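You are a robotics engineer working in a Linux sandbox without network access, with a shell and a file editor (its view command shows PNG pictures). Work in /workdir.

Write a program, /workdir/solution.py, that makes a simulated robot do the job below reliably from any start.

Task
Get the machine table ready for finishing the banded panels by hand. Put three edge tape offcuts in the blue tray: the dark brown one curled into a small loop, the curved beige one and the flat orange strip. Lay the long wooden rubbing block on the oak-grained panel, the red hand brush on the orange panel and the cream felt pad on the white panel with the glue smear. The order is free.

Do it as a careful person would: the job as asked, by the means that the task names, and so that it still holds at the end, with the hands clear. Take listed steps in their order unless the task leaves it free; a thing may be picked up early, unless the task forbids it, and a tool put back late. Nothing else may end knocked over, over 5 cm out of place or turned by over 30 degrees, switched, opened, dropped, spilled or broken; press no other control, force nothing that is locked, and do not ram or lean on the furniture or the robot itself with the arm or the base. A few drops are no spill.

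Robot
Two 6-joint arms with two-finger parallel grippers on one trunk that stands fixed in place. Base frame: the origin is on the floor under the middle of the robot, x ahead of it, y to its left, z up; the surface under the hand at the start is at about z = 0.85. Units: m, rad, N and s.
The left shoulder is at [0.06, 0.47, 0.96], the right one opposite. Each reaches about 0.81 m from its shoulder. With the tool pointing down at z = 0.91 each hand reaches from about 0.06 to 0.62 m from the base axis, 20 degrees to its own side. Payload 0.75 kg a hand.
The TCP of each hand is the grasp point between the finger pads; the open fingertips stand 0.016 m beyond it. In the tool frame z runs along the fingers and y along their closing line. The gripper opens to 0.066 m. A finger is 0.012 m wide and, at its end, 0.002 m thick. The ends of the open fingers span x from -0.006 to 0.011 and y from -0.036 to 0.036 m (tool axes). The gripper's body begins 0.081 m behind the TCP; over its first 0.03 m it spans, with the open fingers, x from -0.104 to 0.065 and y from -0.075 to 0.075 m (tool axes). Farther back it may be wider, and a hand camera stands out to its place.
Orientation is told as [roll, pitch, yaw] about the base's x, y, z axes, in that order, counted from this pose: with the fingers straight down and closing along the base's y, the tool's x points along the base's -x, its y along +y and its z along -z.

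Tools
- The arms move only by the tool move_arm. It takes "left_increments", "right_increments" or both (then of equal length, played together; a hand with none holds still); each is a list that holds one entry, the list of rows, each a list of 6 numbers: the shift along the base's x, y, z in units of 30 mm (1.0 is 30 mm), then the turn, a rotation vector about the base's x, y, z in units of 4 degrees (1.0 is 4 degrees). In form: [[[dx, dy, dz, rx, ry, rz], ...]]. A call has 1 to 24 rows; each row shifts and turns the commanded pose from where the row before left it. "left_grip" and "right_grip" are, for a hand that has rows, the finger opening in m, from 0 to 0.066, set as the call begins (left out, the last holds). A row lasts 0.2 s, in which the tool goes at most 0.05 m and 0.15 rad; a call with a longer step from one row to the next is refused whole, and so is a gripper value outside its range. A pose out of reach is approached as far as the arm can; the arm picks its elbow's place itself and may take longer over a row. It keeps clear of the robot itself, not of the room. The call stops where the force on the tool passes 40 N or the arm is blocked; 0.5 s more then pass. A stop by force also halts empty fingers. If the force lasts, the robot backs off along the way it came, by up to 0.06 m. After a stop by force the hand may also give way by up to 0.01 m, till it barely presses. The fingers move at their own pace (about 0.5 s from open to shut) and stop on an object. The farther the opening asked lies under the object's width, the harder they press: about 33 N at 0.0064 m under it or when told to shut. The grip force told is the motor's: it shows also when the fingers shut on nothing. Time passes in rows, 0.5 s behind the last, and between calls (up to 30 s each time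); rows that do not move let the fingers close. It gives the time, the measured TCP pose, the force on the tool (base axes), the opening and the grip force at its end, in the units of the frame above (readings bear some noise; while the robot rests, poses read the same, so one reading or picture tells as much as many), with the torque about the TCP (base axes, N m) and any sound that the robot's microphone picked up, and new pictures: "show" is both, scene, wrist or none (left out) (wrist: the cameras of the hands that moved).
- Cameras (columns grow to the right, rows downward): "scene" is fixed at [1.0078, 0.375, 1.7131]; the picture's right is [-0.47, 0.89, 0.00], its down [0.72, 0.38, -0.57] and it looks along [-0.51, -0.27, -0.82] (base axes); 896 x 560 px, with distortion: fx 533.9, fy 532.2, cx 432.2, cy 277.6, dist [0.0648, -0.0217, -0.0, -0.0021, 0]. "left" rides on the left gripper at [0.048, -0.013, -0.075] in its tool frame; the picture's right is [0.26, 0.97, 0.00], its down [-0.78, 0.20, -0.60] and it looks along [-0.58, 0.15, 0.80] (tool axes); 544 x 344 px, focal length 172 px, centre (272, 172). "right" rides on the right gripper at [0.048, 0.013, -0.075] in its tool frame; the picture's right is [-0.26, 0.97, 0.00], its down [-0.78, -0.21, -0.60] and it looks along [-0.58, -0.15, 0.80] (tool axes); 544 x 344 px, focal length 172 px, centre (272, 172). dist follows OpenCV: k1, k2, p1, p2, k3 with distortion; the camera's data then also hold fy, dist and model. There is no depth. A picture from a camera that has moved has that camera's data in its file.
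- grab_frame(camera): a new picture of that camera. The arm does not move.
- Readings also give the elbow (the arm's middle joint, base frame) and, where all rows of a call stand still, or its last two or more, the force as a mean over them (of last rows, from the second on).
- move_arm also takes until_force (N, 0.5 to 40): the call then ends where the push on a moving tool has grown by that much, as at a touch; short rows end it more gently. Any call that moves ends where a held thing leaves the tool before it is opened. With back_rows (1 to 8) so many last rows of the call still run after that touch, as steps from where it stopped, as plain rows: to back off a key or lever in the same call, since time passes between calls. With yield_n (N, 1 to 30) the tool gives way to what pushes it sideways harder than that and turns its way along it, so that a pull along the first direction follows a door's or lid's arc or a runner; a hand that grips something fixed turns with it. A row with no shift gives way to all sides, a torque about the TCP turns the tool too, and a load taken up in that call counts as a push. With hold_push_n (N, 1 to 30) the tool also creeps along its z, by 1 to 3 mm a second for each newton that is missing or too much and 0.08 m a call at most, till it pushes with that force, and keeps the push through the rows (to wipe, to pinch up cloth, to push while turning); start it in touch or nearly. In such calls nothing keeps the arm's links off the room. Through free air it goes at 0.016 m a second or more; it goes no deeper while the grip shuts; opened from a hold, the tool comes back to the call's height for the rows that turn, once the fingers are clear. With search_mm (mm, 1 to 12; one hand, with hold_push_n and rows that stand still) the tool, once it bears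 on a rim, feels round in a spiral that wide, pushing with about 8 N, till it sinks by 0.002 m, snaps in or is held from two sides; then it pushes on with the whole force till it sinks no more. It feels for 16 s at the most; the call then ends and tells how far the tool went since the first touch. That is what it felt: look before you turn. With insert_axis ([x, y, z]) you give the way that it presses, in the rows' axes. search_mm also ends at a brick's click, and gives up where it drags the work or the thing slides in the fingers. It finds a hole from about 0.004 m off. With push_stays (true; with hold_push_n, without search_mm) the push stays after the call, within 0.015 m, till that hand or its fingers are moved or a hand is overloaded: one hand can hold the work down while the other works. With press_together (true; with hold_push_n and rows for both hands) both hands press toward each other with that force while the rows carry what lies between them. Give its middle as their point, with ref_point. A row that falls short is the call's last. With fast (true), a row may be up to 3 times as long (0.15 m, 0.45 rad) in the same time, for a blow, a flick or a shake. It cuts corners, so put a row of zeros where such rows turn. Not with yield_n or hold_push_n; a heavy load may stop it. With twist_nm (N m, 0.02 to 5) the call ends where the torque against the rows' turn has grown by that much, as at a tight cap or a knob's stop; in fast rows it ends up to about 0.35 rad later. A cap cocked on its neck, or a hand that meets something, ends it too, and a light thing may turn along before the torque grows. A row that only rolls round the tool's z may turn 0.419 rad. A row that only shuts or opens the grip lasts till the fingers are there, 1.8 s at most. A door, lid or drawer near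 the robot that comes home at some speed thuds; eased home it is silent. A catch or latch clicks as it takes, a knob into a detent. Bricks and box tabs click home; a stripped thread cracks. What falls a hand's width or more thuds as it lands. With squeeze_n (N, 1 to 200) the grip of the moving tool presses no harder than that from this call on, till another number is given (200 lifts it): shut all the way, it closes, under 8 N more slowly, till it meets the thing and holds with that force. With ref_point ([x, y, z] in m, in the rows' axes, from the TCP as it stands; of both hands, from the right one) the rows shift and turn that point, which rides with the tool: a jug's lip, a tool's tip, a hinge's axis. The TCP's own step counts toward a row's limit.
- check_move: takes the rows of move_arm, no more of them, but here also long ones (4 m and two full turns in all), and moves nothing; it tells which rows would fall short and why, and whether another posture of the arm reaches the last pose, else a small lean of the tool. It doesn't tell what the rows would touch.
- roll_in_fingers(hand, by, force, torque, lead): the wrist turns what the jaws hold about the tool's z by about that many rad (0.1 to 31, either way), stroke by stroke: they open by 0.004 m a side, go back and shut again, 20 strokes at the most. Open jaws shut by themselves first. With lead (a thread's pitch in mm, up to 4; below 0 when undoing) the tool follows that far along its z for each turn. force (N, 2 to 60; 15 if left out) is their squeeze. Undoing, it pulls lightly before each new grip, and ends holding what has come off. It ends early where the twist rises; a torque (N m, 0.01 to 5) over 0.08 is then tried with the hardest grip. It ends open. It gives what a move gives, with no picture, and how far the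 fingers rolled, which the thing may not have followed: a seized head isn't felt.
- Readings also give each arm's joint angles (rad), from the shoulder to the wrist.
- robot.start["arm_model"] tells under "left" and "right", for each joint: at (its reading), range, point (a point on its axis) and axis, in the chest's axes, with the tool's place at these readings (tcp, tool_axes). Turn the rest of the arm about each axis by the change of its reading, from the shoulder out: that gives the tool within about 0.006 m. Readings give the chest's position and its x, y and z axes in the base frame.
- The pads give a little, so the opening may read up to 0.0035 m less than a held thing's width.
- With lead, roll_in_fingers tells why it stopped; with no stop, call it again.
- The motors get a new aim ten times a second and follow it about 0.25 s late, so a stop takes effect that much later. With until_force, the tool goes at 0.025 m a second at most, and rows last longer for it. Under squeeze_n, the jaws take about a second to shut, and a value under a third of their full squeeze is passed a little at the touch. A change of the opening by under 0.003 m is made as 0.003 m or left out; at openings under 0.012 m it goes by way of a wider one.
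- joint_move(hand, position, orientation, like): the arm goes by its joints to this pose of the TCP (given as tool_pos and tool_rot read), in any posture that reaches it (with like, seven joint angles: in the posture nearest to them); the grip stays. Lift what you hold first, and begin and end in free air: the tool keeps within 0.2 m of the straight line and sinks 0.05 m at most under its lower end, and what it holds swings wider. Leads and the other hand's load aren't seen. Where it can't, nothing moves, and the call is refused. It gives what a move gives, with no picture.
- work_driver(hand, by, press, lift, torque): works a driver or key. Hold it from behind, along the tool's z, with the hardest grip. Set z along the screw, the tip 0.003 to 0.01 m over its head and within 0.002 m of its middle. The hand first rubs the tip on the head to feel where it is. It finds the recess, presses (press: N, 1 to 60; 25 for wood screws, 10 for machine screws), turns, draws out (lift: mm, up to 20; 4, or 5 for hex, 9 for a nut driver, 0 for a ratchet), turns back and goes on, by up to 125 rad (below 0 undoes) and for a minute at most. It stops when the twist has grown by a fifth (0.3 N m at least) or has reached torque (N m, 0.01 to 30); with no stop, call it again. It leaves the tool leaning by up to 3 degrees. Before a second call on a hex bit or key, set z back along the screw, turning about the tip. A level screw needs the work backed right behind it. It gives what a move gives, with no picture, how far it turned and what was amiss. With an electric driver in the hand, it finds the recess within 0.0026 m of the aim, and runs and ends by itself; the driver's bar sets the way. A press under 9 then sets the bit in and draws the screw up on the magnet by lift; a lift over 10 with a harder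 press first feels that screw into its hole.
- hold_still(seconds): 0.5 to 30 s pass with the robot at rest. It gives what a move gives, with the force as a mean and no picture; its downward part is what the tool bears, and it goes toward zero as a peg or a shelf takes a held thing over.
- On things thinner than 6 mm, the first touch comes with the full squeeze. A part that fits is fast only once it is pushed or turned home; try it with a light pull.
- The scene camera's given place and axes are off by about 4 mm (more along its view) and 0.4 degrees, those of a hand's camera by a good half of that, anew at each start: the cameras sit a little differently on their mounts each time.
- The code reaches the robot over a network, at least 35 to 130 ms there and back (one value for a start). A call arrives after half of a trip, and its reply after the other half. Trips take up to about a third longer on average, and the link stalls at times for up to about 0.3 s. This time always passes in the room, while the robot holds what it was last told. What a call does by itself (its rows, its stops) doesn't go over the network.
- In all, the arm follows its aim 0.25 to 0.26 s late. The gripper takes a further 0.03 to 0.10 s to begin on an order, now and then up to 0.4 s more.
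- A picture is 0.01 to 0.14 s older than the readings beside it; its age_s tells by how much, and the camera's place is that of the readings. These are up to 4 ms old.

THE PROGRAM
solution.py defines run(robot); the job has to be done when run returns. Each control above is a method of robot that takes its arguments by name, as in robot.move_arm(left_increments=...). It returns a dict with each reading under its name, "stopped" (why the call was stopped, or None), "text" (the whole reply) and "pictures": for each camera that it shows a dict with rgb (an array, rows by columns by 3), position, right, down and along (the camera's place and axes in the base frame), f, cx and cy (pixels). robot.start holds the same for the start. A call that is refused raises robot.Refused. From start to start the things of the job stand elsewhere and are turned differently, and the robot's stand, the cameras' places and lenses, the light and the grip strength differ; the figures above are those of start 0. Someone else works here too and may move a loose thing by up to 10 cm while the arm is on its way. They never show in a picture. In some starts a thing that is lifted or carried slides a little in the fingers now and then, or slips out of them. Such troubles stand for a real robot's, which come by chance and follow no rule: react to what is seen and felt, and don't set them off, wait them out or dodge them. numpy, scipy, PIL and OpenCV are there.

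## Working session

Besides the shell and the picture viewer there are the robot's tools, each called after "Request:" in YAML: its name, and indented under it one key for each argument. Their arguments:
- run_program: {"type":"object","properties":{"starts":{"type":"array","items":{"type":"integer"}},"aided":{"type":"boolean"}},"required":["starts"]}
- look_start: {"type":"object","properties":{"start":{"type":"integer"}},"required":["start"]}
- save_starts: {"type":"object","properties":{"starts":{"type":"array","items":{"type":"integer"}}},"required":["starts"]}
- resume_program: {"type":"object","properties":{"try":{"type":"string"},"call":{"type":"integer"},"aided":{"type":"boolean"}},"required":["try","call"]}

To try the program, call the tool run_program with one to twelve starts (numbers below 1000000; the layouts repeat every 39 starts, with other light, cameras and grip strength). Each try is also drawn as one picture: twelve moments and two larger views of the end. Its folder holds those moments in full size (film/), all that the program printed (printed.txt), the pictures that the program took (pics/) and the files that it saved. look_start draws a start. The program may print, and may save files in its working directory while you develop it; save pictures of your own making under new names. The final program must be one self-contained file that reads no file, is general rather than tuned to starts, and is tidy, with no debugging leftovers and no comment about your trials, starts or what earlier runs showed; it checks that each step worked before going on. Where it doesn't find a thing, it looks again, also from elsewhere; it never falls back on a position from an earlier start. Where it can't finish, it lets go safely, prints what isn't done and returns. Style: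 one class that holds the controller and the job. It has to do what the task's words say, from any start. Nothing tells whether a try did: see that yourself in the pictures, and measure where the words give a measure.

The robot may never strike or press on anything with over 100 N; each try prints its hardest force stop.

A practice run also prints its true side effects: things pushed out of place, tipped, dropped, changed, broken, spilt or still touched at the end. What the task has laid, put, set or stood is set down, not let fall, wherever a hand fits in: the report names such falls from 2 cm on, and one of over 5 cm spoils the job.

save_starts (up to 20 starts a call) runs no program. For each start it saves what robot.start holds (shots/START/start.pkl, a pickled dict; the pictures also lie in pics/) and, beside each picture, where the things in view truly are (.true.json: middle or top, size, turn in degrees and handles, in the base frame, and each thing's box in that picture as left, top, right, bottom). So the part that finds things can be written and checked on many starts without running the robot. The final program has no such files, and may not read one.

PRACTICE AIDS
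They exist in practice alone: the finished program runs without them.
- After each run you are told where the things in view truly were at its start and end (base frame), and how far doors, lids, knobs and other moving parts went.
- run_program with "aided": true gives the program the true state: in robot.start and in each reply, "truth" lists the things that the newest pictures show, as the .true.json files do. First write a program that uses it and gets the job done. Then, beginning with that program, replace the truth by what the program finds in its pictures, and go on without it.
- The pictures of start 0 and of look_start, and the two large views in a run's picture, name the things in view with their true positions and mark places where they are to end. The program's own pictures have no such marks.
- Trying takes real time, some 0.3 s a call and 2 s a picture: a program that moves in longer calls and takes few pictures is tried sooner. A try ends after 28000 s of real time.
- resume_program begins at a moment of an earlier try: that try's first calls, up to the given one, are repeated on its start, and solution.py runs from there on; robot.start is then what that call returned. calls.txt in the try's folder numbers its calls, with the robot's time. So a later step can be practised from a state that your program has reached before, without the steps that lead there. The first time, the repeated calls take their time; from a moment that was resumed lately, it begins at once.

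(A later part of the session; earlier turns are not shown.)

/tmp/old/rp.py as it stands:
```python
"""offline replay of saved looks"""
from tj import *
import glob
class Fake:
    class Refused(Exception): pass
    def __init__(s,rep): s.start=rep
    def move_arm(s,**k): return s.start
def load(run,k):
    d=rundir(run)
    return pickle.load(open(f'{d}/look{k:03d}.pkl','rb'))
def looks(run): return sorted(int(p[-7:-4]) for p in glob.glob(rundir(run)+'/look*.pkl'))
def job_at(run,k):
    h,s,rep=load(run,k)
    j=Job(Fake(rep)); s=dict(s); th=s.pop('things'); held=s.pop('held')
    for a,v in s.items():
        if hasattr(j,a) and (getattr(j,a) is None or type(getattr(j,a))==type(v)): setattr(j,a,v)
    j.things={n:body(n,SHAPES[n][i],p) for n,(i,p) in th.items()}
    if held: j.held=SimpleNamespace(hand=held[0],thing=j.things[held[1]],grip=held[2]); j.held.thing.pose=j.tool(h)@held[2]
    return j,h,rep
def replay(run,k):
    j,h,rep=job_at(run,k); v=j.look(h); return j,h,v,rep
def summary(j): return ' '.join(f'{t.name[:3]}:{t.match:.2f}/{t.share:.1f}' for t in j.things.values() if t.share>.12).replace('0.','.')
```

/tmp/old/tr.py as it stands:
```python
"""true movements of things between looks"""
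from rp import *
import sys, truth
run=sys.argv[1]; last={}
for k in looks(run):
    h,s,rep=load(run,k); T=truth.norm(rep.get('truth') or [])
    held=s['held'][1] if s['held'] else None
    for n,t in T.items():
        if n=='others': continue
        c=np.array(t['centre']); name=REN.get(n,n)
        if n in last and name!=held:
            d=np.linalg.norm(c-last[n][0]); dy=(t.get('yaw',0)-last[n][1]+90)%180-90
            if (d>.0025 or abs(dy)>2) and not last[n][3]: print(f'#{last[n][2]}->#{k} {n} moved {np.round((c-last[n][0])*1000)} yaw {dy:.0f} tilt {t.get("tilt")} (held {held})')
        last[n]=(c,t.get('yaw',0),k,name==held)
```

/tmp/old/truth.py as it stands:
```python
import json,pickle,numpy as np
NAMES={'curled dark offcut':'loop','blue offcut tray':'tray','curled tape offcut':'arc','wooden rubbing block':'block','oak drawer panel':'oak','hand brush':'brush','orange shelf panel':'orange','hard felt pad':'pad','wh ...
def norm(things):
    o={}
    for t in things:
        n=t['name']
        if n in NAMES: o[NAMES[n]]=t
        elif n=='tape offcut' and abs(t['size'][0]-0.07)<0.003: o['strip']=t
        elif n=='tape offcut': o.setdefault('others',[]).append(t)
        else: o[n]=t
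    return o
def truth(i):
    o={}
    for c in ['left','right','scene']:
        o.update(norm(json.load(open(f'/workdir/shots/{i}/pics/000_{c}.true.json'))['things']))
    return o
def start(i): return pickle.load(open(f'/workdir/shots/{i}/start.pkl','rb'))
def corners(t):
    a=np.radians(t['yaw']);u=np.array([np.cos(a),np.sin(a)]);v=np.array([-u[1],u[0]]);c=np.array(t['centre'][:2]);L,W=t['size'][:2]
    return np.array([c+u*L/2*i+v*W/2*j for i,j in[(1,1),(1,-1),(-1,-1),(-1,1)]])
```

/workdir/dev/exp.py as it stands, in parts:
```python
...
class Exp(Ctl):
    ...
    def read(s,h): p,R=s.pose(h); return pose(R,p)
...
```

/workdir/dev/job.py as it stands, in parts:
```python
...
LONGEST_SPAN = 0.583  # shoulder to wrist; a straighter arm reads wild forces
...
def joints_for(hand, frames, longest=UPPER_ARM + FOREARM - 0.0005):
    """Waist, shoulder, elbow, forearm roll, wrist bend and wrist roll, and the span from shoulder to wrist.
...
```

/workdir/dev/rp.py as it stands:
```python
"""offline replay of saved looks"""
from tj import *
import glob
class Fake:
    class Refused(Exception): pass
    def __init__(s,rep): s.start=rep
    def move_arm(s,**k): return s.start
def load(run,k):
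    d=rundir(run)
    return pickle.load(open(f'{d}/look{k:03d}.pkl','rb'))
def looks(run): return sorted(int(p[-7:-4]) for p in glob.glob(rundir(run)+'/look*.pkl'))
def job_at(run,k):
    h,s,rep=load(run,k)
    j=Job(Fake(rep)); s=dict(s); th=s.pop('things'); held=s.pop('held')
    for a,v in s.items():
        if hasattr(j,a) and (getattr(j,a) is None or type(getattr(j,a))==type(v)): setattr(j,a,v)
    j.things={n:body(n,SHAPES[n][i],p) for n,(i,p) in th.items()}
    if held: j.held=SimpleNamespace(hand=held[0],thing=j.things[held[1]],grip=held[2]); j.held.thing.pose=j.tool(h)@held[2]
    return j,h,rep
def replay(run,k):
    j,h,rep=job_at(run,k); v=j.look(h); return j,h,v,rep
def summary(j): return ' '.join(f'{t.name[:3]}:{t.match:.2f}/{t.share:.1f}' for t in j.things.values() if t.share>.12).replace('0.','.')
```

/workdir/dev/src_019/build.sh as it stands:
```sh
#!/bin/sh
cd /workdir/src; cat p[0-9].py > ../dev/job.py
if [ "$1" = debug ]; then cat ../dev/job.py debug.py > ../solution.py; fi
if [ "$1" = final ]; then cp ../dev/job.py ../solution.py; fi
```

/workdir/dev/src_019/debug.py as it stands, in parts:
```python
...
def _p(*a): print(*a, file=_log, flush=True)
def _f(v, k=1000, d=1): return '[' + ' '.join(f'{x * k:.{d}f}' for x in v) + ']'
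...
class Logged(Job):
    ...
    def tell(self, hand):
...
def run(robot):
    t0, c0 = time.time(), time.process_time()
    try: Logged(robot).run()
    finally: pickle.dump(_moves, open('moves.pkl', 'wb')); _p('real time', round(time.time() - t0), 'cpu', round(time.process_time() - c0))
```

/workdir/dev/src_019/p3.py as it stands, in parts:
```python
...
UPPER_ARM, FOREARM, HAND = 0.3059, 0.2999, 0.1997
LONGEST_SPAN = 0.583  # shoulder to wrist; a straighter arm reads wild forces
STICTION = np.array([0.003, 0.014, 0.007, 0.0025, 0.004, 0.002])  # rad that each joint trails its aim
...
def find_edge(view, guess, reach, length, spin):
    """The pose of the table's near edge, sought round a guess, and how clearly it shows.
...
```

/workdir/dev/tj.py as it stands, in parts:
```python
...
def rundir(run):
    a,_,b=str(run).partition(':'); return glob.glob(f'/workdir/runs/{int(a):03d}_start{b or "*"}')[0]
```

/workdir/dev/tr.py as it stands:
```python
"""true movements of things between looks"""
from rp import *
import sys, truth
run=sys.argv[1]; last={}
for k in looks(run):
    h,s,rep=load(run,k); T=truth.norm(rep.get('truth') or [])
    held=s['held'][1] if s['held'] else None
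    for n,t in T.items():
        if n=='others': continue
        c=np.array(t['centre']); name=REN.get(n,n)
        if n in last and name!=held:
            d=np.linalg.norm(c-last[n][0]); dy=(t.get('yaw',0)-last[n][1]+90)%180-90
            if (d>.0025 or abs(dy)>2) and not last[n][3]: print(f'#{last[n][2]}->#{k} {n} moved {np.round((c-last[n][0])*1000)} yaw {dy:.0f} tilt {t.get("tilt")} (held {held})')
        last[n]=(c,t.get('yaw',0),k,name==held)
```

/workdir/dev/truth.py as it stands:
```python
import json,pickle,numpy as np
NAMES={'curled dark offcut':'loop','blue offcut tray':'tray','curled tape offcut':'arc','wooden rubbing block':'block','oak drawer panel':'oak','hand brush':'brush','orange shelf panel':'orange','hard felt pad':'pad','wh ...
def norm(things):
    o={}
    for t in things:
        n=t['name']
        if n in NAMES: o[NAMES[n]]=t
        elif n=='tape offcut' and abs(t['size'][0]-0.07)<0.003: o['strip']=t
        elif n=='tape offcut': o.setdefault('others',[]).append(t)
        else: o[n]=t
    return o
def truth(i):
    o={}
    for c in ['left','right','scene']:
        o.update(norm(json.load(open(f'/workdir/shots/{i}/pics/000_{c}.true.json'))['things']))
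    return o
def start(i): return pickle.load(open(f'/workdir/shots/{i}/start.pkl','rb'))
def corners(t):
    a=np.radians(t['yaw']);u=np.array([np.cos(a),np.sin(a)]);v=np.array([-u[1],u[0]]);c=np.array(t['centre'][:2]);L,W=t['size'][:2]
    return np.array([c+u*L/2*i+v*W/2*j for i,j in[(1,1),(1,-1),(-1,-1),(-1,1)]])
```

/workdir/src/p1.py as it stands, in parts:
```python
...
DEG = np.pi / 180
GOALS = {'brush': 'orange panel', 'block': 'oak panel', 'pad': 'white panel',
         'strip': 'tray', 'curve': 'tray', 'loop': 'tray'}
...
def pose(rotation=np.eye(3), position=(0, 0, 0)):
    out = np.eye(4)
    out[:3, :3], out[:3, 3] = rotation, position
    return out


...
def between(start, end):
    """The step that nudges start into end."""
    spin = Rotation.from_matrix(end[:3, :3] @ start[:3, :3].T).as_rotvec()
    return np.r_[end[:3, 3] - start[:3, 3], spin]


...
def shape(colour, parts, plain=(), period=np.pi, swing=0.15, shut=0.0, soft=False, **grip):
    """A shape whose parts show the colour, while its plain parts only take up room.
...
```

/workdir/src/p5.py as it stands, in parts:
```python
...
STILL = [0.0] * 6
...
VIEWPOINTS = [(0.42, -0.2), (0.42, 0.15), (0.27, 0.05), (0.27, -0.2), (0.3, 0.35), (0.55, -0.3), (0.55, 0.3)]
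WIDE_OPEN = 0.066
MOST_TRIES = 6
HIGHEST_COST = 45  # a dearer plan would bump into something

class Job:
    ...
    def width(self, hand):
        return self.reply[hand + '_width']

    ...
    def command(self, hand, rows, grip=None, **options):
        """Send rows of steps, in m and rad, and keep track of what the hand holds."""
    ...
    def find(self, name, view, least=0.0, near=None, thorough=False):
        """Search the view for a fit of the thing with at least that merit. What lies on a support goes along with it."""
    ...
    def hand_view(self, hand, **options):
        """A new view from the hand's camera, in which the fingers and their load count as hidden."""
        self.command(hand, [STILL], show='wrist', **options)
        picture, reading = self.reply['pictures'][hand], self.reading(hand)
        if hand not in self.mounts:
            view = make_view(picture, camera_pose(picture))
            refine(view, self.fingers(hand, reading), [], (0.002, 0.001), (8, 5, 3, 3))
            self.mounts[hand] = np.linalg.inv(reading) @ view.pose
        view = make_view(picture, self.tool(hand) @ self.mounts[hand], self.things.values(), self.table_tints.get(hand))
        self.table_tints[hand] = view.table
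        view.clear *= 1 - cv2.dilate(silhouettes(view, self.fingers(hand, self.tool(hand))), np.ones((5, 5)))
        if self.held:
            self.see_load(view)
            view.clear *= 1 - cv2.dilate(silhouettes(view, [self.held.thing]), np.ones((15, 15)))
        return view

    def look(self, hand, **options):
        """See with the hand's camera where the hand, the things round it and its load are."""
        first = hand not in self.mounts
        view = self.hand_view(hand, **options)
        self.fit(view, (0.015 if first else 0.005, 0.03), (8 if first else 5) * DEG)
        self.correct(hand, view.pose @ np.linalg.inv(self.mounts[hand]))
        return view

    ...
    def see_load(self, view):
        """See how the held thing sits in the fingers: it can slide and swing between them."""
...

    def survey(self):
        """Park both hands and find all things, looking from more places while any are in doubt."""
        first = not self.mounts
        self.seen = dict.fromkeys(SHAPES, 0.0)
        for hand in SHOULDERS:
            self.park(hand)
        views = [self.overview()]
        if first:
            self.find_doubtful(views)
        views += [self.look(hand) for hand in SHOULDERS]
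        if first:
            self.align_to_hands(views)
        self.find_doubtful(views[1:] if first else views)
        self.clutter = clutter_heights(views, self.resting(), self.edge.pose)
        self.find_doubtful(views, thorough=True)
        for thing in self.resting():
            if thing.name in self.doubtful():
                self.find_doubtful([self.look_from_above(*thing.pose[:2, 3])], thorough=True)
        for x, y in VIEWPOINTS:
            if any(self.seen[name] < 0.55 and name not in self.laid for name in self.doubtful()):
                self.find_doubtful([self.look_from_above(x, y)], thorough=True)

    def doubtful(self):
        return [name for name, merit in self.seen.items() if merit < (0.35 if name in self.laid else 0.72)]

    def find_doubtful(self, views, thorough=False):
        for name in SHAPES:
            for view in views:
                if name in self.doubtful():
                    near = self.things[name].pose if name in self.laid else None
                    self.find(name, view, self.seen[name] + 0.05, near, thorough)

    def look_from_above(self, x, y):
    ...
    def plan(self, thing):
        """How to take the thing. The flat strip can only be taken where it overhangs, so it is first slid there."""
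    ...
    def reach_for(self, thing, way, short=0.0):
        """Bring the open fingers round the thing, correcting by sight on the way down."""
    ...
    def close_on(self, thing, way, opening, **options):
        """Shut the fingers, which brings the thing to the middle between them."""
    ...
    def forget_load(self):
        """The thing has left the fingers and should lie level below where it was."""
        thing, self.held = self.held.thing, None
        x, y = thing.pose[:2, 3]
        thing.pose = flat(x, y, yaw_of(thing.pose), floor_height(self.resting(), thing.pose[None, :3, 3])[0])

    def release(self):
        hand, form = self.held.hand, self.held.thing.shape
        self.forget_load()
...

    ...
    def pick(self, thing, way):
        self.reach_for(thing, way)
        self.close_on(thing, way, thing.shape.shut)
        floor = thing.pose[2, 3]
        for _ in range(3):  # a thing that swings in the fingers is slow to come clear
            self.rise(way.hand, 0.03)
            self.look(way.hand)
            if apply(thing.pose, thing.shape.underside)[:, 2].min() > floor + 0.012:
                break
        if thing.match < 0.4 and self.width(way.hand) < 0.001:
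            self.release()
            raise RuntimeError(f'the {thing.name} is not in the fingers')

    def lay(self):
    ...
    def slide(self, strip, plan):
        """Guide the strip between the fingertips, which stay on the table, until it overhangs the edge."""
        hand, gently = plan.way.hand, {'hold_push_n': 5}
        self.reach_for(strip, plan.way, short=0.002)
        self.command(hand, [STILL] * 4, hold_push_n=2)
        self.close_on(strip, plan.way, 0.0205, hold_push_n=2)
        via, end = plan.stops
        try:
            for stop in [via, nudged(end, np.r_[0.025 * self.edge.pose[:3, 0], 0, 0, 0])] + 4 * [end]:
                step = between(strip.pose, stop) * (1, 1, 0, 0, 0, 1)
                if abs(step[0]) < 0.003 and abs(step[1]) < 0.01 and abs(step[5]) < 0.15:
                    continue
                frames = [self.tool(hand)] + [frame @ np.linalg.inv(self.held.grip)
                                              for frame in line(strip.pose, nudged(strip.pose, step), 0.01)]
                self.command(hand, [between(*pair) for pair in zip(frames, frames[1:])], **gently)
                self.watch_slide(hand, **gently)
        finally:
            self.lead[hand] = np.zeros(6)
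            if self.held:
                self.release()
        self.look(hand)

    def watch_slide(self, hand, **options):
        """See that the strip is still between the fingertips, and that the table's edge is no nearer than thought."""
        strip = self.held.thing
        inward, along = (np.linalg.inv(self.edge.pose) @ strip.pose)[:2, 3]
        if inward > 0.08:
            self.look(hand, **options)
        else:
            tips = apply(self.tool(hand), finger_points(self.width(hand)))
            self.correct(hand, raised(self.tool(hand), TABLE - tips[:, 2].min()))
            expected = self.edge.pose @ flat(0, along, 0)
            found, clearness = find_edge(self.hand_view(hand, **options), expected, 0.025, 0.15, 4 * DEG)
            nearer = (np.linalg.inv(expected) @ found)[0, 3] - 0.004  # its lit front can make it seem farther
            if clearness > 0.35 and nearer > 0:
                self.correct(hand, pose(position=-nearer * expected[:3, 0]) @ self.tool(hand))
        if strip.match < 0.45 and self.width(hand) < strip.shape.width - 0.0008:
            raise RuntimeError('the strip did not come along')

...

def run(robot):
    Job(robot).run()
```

```bash
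cd /workdir; grep -B12 -A3 RECOVER runs/021_start103/log.txt | cut -c1-190; echo ======; grep -B9 -A1 RECOVER runs/021_start111/log.txt | cut -c1-190; echo; cd dev; python3 tr.py 21:111 | cut -c1-200 | tail -30
```

```text
  #27 c99 r t145 z0.882 err[2.5 -1.5 -4.7][-3.2 2.5 1.1] d1.4 oak:.98/.3 blo:1.00/.1 pad:.79/.2 str:1.00/1.0
    settle x1 miss[-0.2 0.7 -0.3][-0.1 -0.0 0.7] F[3.9, 0.5, 5.1]
    closed 0.0218 5.3
  #28 c104 r t152 z0.867 err[3.7 -3.6 -4.6][-4.1 2.2 1.1] d2.4 w0.0218 oak:1.00/.2 str:.99/.7
      load true tilt 0 z [0.85, 0.851] | mine tilt 1 z 0.849 0.851
      overhang -227.2
  #29 c106 r t158 z0.867 err[3.7 -3.6 -2.6][-4.1 2.2 1.1] d0.0 w0.0218 oak:1.00/.2 str:.99/.7<9>
      load true tilt 0 z [0.85, 0.851] | mine tilt 2 z 0.849 0.852
      overhang -7.0
  #30 c108 r t160 z0.868 err[3.7 -3.6 -2.0][-4.1 2.2 1.1] d0.0 w0.0218 oak:1.00/.2 str:.98/.7<11>
      load true tilt 0 z [0.85, 0.851] | mine tilt 2 z 0.849 0.852
      overhang 22.7
RECOVER c 109 stopped in row 1 (right hand): the force on the tool passed its limit at 40 N (the readings are from after the stop); the commanded pose is now the measured one stopped in row 
SURVEY
  #31 c114 scene edge 0.2240 0.0 tra:1.00/1.0 ora:.86/.9 oak:.99/1.0 whi:1.00/1.0 bru:.98/1.0 blo:.97/1.0 pad:.98/1.0 str:.98/1.0 loo:.96/1.0 cur:.84/1.0
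  #32 c115 l t172 z1.071 err[0.6 4.5 -0.1][-0.9 0.2 -2.6] d1.6 tra:.76/.2 ora:.72/.9 oak:.99/.3 bru:.96/1.0 blo:.95/.4 str:.72/.3 cur:.96/1.0
--
PLAN strip c117 cost 0.4 (0.1) right at [-25.1 0.0] tilt 10 open 0.04 
    find pad near  False 
  #35 c121 r t182 z0.986 err[6.7 -7.4 -2.1][-4.5 0.3 0.3] d10.6 oak:1.00/.3 whi:.96/.6 blo:.83/.1 pad:.34/1.0 str:.99/1.0 cur:.98/.8
    settle x3 miss[0.4 -1.3 -0.1][-0.1 0.2 -0.0] F[4.1, 8.3, -4.4]
  #36 c125 r t188 z0.882 err[6.7 -7.1 -2.7][-4.4 0.6 1.0] d0.6 oak:.96/.4 whi:.99/.5 blo:.91/.3 pad:.98/.6 str:1.00/1.0
    settle x1 miss[-1.5 -0.1 0.1][-0.0 0.3 0.5] F[2.4, 0.3, 6.8]
    closed 0.0216 12.4
  #37 c129 r t192 z0.891 err[6.7 -7.4 -2.6][-4.5 0.5 1.0] d0.3 dgrip[-1.5 -0.2 1.2][-0.3 -3.1 -0.7] w0.0216 whi:1.00/.5 str:.60/.4
      load true tilt 22 z [0.862, 0.882] | mine tilt 3 z 0.876 0.881
LAY strip c 129
  #38 c132 r t198 z0.933 err[6.2 -7.3 -3.8][-4.2 0.9 0.4] d1.3 dgrip[1.1 0.7 -1.1][0.6 -14.6 1.9] w0.0216 tra:.92/.5 blo:1.00/.3 str:.93/.4 loo:.89/.6
      load true tilt 20 z [0.907, 0.926] | mine tilt 16 z 0.907 0.928
RECOVER c 132 None the strip has shifted in the fingers
  #39 c134 scene edge 0.2240 0.0 tra:.94/1.0 ora:.86/.9 oak:.99/1.0 whi:1.00/1.0 bru:.97/1.0 blo:.97/1.0 pad:.95/1.0 str:.93/.4 loo:.96/1.0 cur:.81/1.0
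  #40 c135 r t200 z0.944 err[6.2 -7.2 -4.1][-4.2 0.9 0.2] d0.4 w0.0216 tra:.94/.5 blo:.96/.4 str:.97/.4 loo:.86/.9
      load true tilt 20 z [0.917, 0.937] | mine tilt 15 z 0.918 0.938
======
  #4 c12 l t29 z0.971 err[-6.2 5.0 3.9][-6.8 2.7 4.4] d4.7 tra:.95/.5 bru:.82/.7<9> pad:.89/.3 loo:.96/1.0<10>
    settle x2 miss[-0.1 -0.2 -0.2][-0.2 -0.3 -0.0] F[4.4, -1.8, 5.5]
  #5 c15 l t31 z0.956 err[-6.4 5.2 4.2][-6.7 2.7 4.9] d0.4 tra:.97/.4 bru:.78/.8<10> loo:.97/1.0<11>
    settle x2 miss[-1.0 0.3 -1.3][0.4 0.3 -0.5] F[-18.9, 4.7, -1.7]
    closed 0.0356 32.0
  #6 c21 l t38 z0.938 err[-5.9 5.0 4.9][-6.5 2.6 5.2] d0.9 w0.0356 tra:.97/.3 bru:.33/.8<10> loo:.96/1.0<11>
      load true tilt 0 z [0.88, 0.959] | mine tilt 1 z 0.881 0.956
LAY brush c 21
    force [-30.9, 11.7, -11.0] c 23 span 0.593
RECOVER c 24 stopped in row 2 (left hand): the force on the tool passed its limit at 40 N (the readings are from after the stop); the commanded pose is now the measured one stopped in row 2 
    force [32.9, -10.6, 1.6] c 25 span 0.584
RECOVER c 26 stopped in row 2 (left hand): the force on the tool passed its limit at 40 N (the readings are from after the stop); the commanded pose is now the measured one stopped in row 2 
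    find loop near  False 

#42->#43 loop moved [1. 5. 0.] yaw 0 tilt 1 (held None)
#42->#43 tray moved [1. 5. 0.] yaw 0 tilt 0 (held None)
#42->#43 arc moved [1. 4. 0.] yaw 0 tilt 0 (held None)
#43->#44 tray moved [0. 3. 0.] yaw 0 tilt 0 (held strip)
#54->#55 loop moved [-6.  1.  0.] yaw -1 tilt 1 (held None)
```

View /workdir/runs/021_start109/film.png

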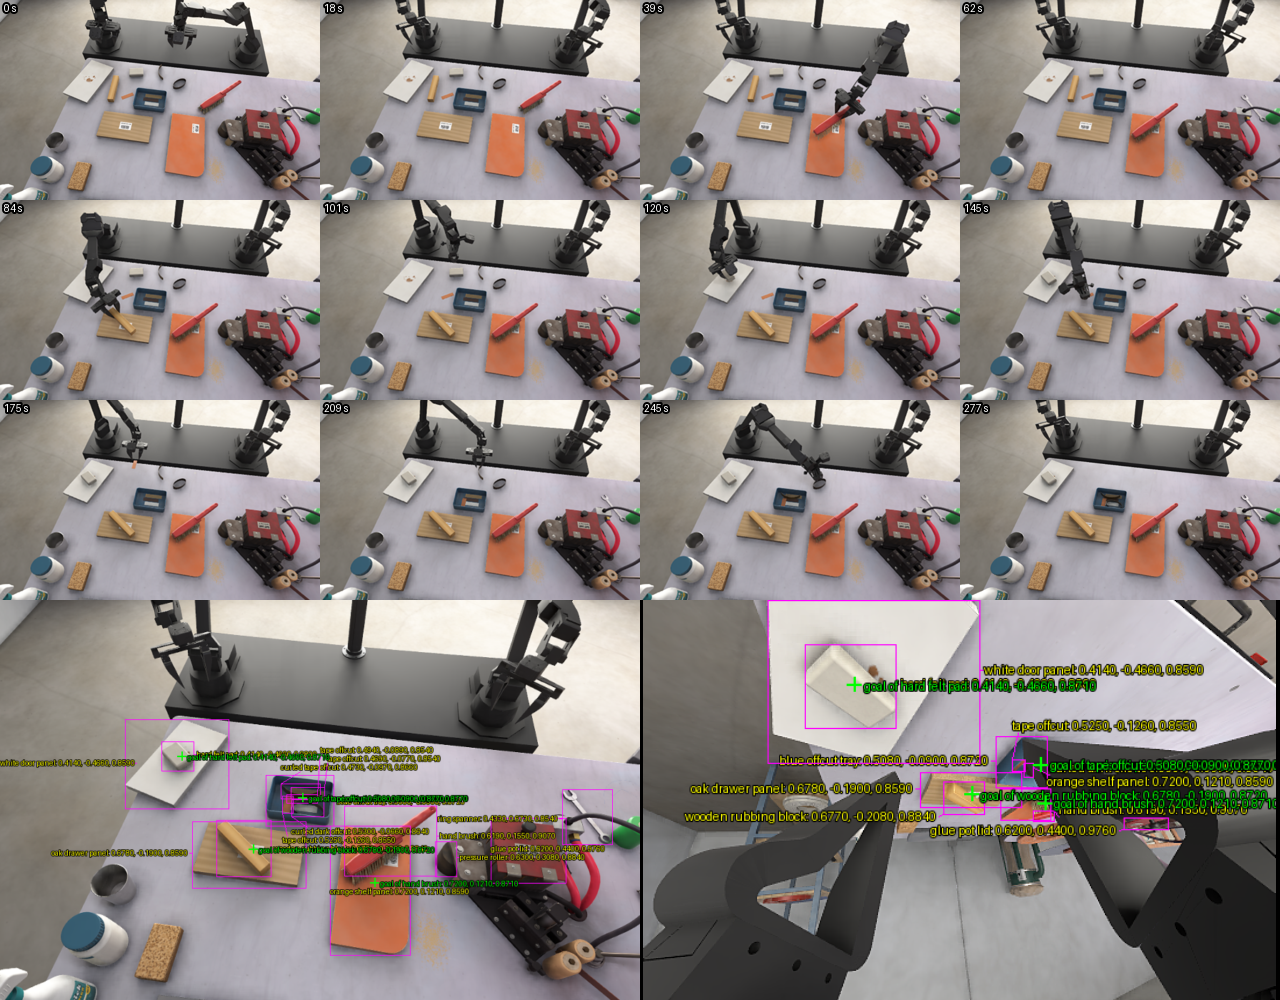

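```bash
cd /workdir/dev; export OMP_NUM_THREADS=1 OPENBLAS_NUM_THREADS=1; python3 - <<'E'
from tj import *
np.set_printoptions(precision=1,suppress=True,linewidth=220)
for run,a,b in (('21:111',19,36),):
  M=pickle.load(open(rundir(run)+'/moves.pkl','rb'))
  for m in M:
    if a<=m['c']<=b:
        h=m['hand']; qa,sa=joints_for(h,m['after']); qb,sb=joints_for(h,m['before'])
        if m['goal'] is None: print(m['c'],'raw',len(m['rows']),m['options'],m['F']); continue
        qg,sg=joints_for(h,m['goal']); qc=joints_for(h,m['goal'],LONGEST_SPAN)[0]
        print(m['c'],h[0],len(m['rows']),f'span {sb:.3f}->{sa:.3f} goal {sg:.3f}','z',round(m['after'][2,3],3),'miss',(qa-qc)*1000,'xyz',between(m['goal'],m['after'])[:3]*1000,m['F'],'STOP' if m['stopped'] else '')
E
sed -n 5,8p ../runs/021_start111/log.txt | cut -c1-200; sed -n 17,32p ../runs/021_start111/log.txt | cut -c1-200
```

```text
19 l 3 span 0.492->0.500 goal 0.499 z 0.926 miss [-1.5 20.4 -5.7  0.1 -1.8 -0.2] xyz [ 1.  -0.8 -6.9] [-2.6, 1.7, -11.8] 
20 l 1 span 0.500->0.501 goal 0.499 z 0.933 miss [ 2.8  3.4 -7.3 -1.1  2.1 -0.3] xyz [1.7 0.5 0.3] [18.2, -4.4, -5.6] 
21 raw 1 {'show': 'wrist'} [18.0, -4.7, -6.3]
23 l 27 span 0.500->0.593 goal 0.586 z 1.005 miss [ -10.4   76.5 -144.    32.9  126.2   -9.2] xyz [-2.3  0.2 -5.4] [-30.9, 11.7, -11.0] 
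24 l 2 span 0.593->0.585 goal 0.586 z 0.988 miss [ -4.9  42.  -26.2  18.4  50.1  -9.6] xyz [ -5.9   2.2 -22.3] [-19.7, 6.4, -4.7] STOP
25 l 1 span 0.585->0.584 goal 0.589 z 0.978 miss [ -1.   35.8 -10.3   2.4   5.   -1.9] xyz [ -4.1   1.2 -19.6] [32.9, -10.6, 1.6] 
26 l 2 span 0.584->0.583 goal 0.589 z 0.987 miss [ 0.6 16.7  1.1  1.1 -0.6  0.1] xyz [ -5.    2.3 -11.2] [-9.1, 3.5, -2.4] STOP
27 l 1 span 0.583->0.583 goal 0.586 z 0.984 miss [-0.7 17.6  3.6  1.7 -1.8 -2. ] xyz [ -3.2   0.9 -12.6] [3.5, -1.2, -5.5] 
28 l 2 span 0.583->0.584 goal 0.586 z 0.987 miss [ 1.1 18.3 -8.2  0.8 11.4 -1.1] xyz [-3.3  2.1 -9.7] [13.3, -4.8, -4.6] 
30 raw 1 {'show': 'wrist'} [13.4, -5.4, -3.8]
31 l 5 span 0.584->0.568 goal 0.569 z 0.973 miss [-2.7  4.8  8.3 -2.4 -6.7  4.7] xyz [-1.  -2.  -5.9] [33.4, -12.3, 0.8] 
32 l 1 span 0.568->0.570 goal 0.569 z 0.98 miss [  1.2   3.7 -10.5   3.8   6.1  -2.1] xyz [1.3 1.  1.3] [6.7, -2.2, -8.4] 
33 raw 1 {'show': 'wrist'} [13.7, -4.9, -5.4]
34 l 4 span 0.570->0.557 goal 0.561 z 0.945 miss [ -5.3 -16.3  27.5   9.7 -15.8  -9.5] xyz [-3.4 -1.2  1.3] [14.6, -4.2, 2.4] 
35 l 1 span 0.557->0.559 goal 0.561 z 0.951 miss [  4.3 -17.   12.5 -13.   -3.6   8.8] xyz [-1.3  1.6  6.5] [-25.2, 8.1, -6.4] 
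36 l 1 span 0.559->0.561 goal 0.561 z 0.948 miss [-2.1 -3.1 -3.9  2.8  0.5 -1.8] xyz [ 0.3 -1.2  3.7] [-28.7, 10.9, -6.3] 
  #3 c9 scene edge 0.2200 0.3 tra:1.00/1.0 ora:.95/1.0 oak:1.00/1.0 whi:.88/1.0 bru:.96/1.0 blo:1.00/1.0 pad:.99/1.0 str:1.00/.7 loo:1.00/1.0 cur:.85/1.0
PLAN brush c9 cost 4.6 (1.9) left at [41.9 -0.0] tilt 35 open 0.06 
  #4 c12 l t29 z0.971 err[-6.2 5.0 3.9][-6.8 2.7 4.4] d4.7 tra:.95/.5 bru:.82/.7<9> pad:.89/.3 loo:.96/1.0<10>
    settle x2 miss[-0.1 -0.2 -0.2][-0.2 -0.3 -0.0] F[4.4, -1.8, 5.5]
    force [32.9, -10.6, 1.6] c 25 span 0.584
RECOVER c 26 stopped in row 2 (left hand): the force on the tool passed its limit at 40 N (the readings are from after the stop); the commanded pose is now the measured one stopped in row 2 (left hand
    find loop near  False 
  #7 c29 scene edge 0.2210 0.3 tra:1.00/1.0 ora:.72/1.0 oak:1.00/1.0 whi:.89/1.0 bru:.33/.8 blo:1.00/1.0 pad:.98/1.0 str:1.00/.7 loo:.14/1.0 cur:.85/1.0
  #8 c30 l t52 z0.990 err[-7.7 11.0 2.4][-4.7 3.4 4.0] d6.7 dgrip[-0.3 -1.0 5.2][-0.4 1.9 0.5] w0.0356 ora:1.00/.2<8> oak:.96/.3<10> bru:.92/.7<20>
      load true tilt 9 z [0.89, 1.014] | mine tilt 9 z 0.920 1.003
LAY brush c 30
    force [33.4, -12.3, 0.8] c 31 span 0.568
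  #9 c33 l t56 z0.982 err[-6.7 15.3 2.0][-4.7 3.2 4.9] d4.4 w0.0356 ora:1.00/.2 oak:.99/.1<10> bru:.90/.7<22>
      load true tilt 1 z [0.912, 0.992] | mine tilt 0 z 0.920 0.996
    force [-28.7, 10.9, -6.3] c 36 span 0.561
    settle x4 miss[0.0 -0.5 0.9][-0.0 -0.2 0.1] F[4.2, -2.8, 3.4]
  #10 c38 l t60 z0.944 err[-5.0 16.6 -0.4][-5.3 3.5 5.5] d3.3 w0.0356 ora:.98/.2 oak:.99/.1<10> bru:.87/.8<21>
      load true tilt 2 z [0.875, 0.956] | mine tilt 1 z 0.882 0.957
    settle x4 miss[0.8 -0.3 5.2][-0.3 -0.5 0.2] F[9.8, -2.9, 11.0]
    force [34.0, -12.8, 8.9] c 45 span 0.584
```

```bash
cd /workdir/dev; export OMP_NUM_THREADS=1 OPENBLAS_NUM_THREADS=1; python3 - <<'E'
from tj import *
import glob
R=[]
for d in sorted(glob.glob('/workdir/runs/0[12][189]_*')):
    try: M=pickle.load(open(d+'/moves.pkl','rb'))
    except Exception: continue
    for m in M:
        if 'hold_push_n' in m['options']: continue
        s=max(joints_for(m['hand'],m['after'])[1],joints_for(m['hand'],m['before'])[1])
        R.append((s,np.linalg.norm(m['F']),bool(m['stopped'])))
        if m['stopped']: print(d[-12:],m['c'],round(s,3),m['held'],m['stopped'][:70])
R=np.array(R)
for a in np.arange(.52,.6,.008):
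    k=(R[:,0]>=a)&(R[:,0]<a+.008)
    if k.any(): print(round(a,3),k.sum(),np.percentile(R[k,1],[50,90,100]).round(),R[k,2].sum())
E
cat ../runs/0*/printed.txt | grep -i 'again' | cut -c1-90 | sed 's/row [0-9]*/row N/' | sort | uniq -c | sort -rn | head -40
```

```text
/018_start41 132 0.448 None stopped in row 1 (right hand): the force on the tool passed its limit 
/018_start48 141 0.587 loop stopped in row 1 (left hand): the force on the tool passed its limit a
/019_start87 170 0.586 brush stopped in row 3 (left hand): the force on the tool passed its limit a
/019_start87 172 0.584 brush stopped in row 2 (left hand): the force on the tool passed its limit a
021_start103 109 0.241 None stopped in row 1 (right hand): the force on the tool passed its limit 
021_start111 24 0.593 brush stopped in row 2 (left hand): the force on the tool passed its limit a
021_start111 26 0.584 brush stopped in row 2 (left hand): the force on the tool passed its limit a
0.52 414 [14. 23. 27.] 0.0
0.528 464 [14. 25. 28.] 0.0
0.536 541 [17. 26. 33.] 0.0
0.544 465 [19. 27. 32.] 0.0
0.552 439 [21. 28. 34.] 0.0
0.56 311 [21. 31. 35.] 0.0
0.568 168 [19. 31. 36.] 0.0
0.576 146 [19. 34. 38.] 2.0
0.584 46 [13. 35. 39.] 2.0
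0.592 18 [25. 36. 38.] 1.0
     60 Trying again: stopped in row N (left hand): the force on the tool passed its limit at 40 N
     26 Trying again: stopped in row N (right hand): the held thing left the tool; the commanded p
     14 Trying again: the pad is not where it was seen.
     13 Trying again: the fingers shut beside the pad.
     11 Trying again: the curve is not where it was seen.
     10 Trying again: the strip is out of reach.
     10 Trying again: the strip is not where it was seen.
     10 Trying again: the curve is out of reach.
      9 Trying again: the strip has shifted in the fingers.
      7 Trying again: the strip did not get down to its place.
      7 Trying again: the loop is not seen in the fingers.
      7 Trying again: the fingers did not get round the strip.
      7 Trying again: the curve has shifted in the fingers.
      6 Trying again: the orange panel has moved.
      6 Trying again: stopped in row N (right hand): the force on the tool passed its limit at 40 
      5 Trying again: the loop is not where it was seen.
      4 Trying again: the loop has moved.
      3 Trying again: the brush is not where it was seen.
      3 Trying again: the block has moved.
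      2 Trying again: the strip did not come along.
      2 Trying again: the pad has moved.
      2 Trying again: the loop is not seen where it was laid.
      2 Trying again: the curve has moved.
      2 Trying again: the block is not where it was seen.
      2 Trying again: stopped in row N (left hand): the force on the tool passed its limit at 40 
      1 Trying again: the tray has moved.
      1 Trying again: the pad is not seen where it was laid.
      1 Trying again: the pad has shifted in the fingers.
      1 Trying again: the oak panel has moved.
      1 Trying again: the fingers did not get round the pad.
      1 Trying again: the fingers did not get round the curve.
      1 Trying again: the curve is not seen where it was laid.
      1 Trying again: the brush is not seen where it was laid.
      1 Trying again: stopped in row N (right hand): the force on the tool passed its limit at 50 
      1 Trying again: stopped in row N (left hand): the arm was blocked; the commanded pose is now
```

```bash
cd /workdir/runs; grep -c 'left the tool' */printed.txt | grep -v ':0'; cd ../dev; export OMP_NUM_THREADS=1 OPENBLAS_NUM_THREADS=1; for d in ../runs/0[12][189]_*; do [ -f $d/log.txt ] && awk -v d=$(basename $d) '/dgrip/{match($0,/dgrip\[[^]]*\]\[[^]]*\]/); s=substr($0,RSTART+6,RLENGTH-7); gsub(/\]\[/," ",s); n=split(s,a," "); if (sqrt(a[1]^2+a[2]^2+a[3]^2)>7) print d,$1,s,last} /^(PLAN|LAY)/{last=$1" "$2}' $d/log.txt; done
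```

```text
005_start0/printed.txt:1
006_start19/printed.txt:2
007_start19/printed.txt:1
008_start19/printed.txt:3
014_start1/printed.txt:7
014_start27/printed.txt:12
014_start5/printed.txt:7
016_start5/printed.txt:2
018_start41 #121 -5.4 -0.9 -4.5 -1.7 -4.9 -2.2 LAY strip
018_start41 #124 5.3 0.2 8.4 -0.1 10.9 -0.5 LAY strip
018_start42 #42 -3.1 0.1 11.3 0.4 -7.8 -0.2 PLAN strip
018_start42 #43 1.7 0.1 -7.5 0.3 12.6 0.2 LAY strip
018_start46 #13 1.5 -0.3 17.4 -0.3 1.7 0.2 PLAN block
018_start46 #36 -4.3 -0.2 6.9 -0.7 -6.7 0.4 PLAN strip
018_start47 #41 8.9 0.0 8.9 0.3 0.2 -0.3 PLAN strip
018_start47 #42 -5.0 0.3 -7.3 0.4 9.7 0.7 LAY strip
018_start48 #21 17.7 -0.0 -0.1 0.0 0.0 0.2 PLAN strip
018_start51 #34 5.1 -0.0 10.1 0.3 20.1 0.9 PLAN strip
018_start65 #41 0.2 0.1 9.4 0.2 -1.0 0.4 PLAN strip
018_start65 #51 -7.6 -0.6 -0.6 -0.6 -0.1 -1.7 PLAN curve
018_start68 #20 -11.2 0.1 0.1 0.1 -1.6 -0.2 PLAN strip
018_start68 #21 -15.0 -0.0 -0.7 -0.5 -1.5 -0.1 PLAN strip
018_start68 #28 -9.5 -0.5 9.3 -0.3 -1.6 0.5 PLAN strip
018_start68 #29 5.2 -0.2 -7.3 -0.3 -8.4 0.8 LAY strip
018_start68 #37 8.5 -1.9 -5.0 0.5 -0.1 0.1 LAY curve
018_start68 #44 -7.1 3.0 3.4 0.8 -0.1 0.6 LAY loop
018_start69 #34 -9.4 0.0 0.1 0.1 0.2 0.0 PLAN strip
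019_start59 #27 -8.2 -0.1 0.1 -0.0 -0.1 0.0 PLAN strip
019_start59 #28 -14.1 -0.1 -0.2 -0.0 0.6 -0.1 PLAN strip
019_start60 #44 7.7 -1.4 -3.0 0.9 -0.2 0.5 LAY curve
019_start61 #35 -7.2 -0.1 -1.8 -0.2 -0.4 0.6 PLAN strip
019_start87 #21 16.3 0.0 -0.1 0.0 -0.3 0.0 PLAN strip
021_start106 #28 20.3 -0.0 0.2 0.1 -0.1 -0.0 PLAN strip
021_start112 #28 -16.5 -0.0 -0.0 -0.2 0.2 -0.1 PLAN strip
021_start115 #30 7.1 0.0 -0.1 -0.0 -0.2 -0.0 PLAN strip
021_start78 #27 10.1 -0.2 0.0 -0.3 1.8 -0.1 PLAN strip
021_start78 #28 14.0 -0.1 0.1 0.1 -0.8 -0.1 PLAN strip
```

```bash
cd /workdir; grep -h -o -E ' w0\.00[0-9]* ' runs/0[12][189]_*/log.txt | sort | uniq -c | head -8 | tr '\n' ' '; python3 - <<'E'
def sub(f,a,b):
    s=open(f).read(); assert s.count(a)==1,(f,a,s.count(a)); open(f,'w').write(s.replace(a,b))
sub('src/p3.py',"LONGEST_SPAN = 0.583","LONGEST_SPAN = 0.576")
sub('src/p5.py',"""            self.see_load(view)
            view.clear""","""            self.see_load(view)
            self.check_load()
            view.clear""")
sub('src/p5.py',"""    def survey(self):""","""    def check_load(self):
        \"\"\"Make sure that the thing is still held. Tape on its edge is too thin for the fingers' width alone to tell.\"\"\"
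        thing, form = self.held.thing, self.held.thing.shape
        shut = self.width(self.held.hand) < max(0.7 * form.width, form.shut + 0.001)
        if shut and (form.width > 0.002 or thing.match < 0.4):
            self.forget_load()
            raise RuntimeError(f'the {thing.name} is not in the fingers')

    def survey(self):""")
sub('src/p5.py',"""        if thing.match < 0.4 and self.width(way.hand) < 0.001:
            self.release()
            raise RuntimeError(f'the {thing.name} is not in the fingers')
""","")
sub('src/p5.py',"""            for view in views:
                if name in self.doubtful():
                    near = self.things[name].pose if name in self.laid else None
                    self.find(name, view, self.seen[name] + 0.05, near, thorough)
""","""            for near in [self.things[name].pose, None] if name in self.laid else [None]:
                for view in views:
                    if name in self.doubtful():
                        self.find(name, view, self.seen[name] + 0.05, near, thorough)
""")
sub('src/p5.py',"""        hand, gently = plan.way.hand, {'hold_push_n': 5}
        self.reach_for(strip, plan.way, short=0.002)
        self.command(hand, [STILL] * 4, hold_push_n=2)
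        self.close_on(strip, plan.way, 0.0205, hold_push_n=2)
""","""        hand = plan.way.hand
        self.reach_for(strip, plan.way, short=0.002)
        self.command(hand, [STILL] * 4, hold_push_n=TOUCH)
        self.close_on(strip, plan.way, 0.0205, hold_push_n=TOUCH)
""")
sub('src/p5.py',"""for pair in zip(frames, frames[1:])], **gently)
                self.watch_slide(hand, **gently)
""","""for pair in zip(frames, frames[1:])], hold_push_n=5)
                self.watch_slide(hand)
""")
sub('src/p5.py',"def watch_slide(self, hand, **options):","def watch_slide(self, hand):")
sub('src/p5.py',"""            self.look(hand, **options)
        else:""","""            self.look(hand, hold_push_n=TOUCH)
        else:""")
sub('src/p5.py',"""            found, clearness = find_edge(self.hand_view(hand, **options), expected, 0.025, 0.15, 4 * DEG)
""","""            found, clearness = find_edge(self.hand_view(hand, hold_push_n=TOUCH), expected, 0.025, 0.15, 4 * DEG)
""")
sub('src/p5.py',"WIDE_OPEN = 0.066\n","WIDE_OPEN = 0.066\nTOUCH = 2  # N on the table; pressed harder, the fingertips jam as they open or shut\n")
s=open('src/debug.py').read()
s=s.replace('''

def run(robot):''','''
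class Dropping(Logged):
    """fault injection: lets things fall on their first carry"""
    def __init__(self, robot):
        super().__init__(robot); self.rng = np.random.default_rng(int(abs(robot.start['left_joint angles'][0]) * 1e3 + abs(robot.start['right_tool_pos'][0]) * 1e6))
        self.todrop = {n for n in GOALS if self.rng.random() < DROP}; self.carrying = False
    def travel(self, hand, target, opening=None):
        self.carrying = bool(self.held and self.held.thing.name in self.todrop)
        try: super().travel(hand, target, opening)
        finally: self.carrying = False
    def follow(self, hand, frames, **o):
        if not self.carrying: return super().follow(hand, frames, **o)
        self.carrying = False; t = self.held.thing; self.todrop.discard(t.name)
        k = int(self.rng.uniform(0, .8) * len(frames)) + 1; super().follow(hand, frames[:k], **o)
        silent = self.rng.random() < .3
        _p('INJECT drop', t.name, 'silent' if silent else '', _f(t.pose[:3, 3])); print('INJECT', t.name, 'silent' if silent else '')
        self.command(hand, [STILL] * 4, grip=max(self.width(hand), t.shape.width) + .01); self.command(hand, [STILL] * 3, grip=t.shape.shut)
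        if silent: return super().follow(hand, frames[k:] or frames[-1:], **o)
        self.forget_load(); raise RuntimeError('the held thing left the tool')

DROP = 0.5

def run(robot):''').replace("try: Logged(robot).run()","try: (Dropping if DROP else Logged)(robot).run()")
open('src/debug.py','w').write(s)
E
src/build.sh debug; python3 -c "import solution"; rm -f log.txt
```

```text
      6  w0.0016       14  w0.0017        7  w0.0018       12  w0.0019       15  w0.002        1  w0.0021        2  w0.0023        3  w0.0024  
```

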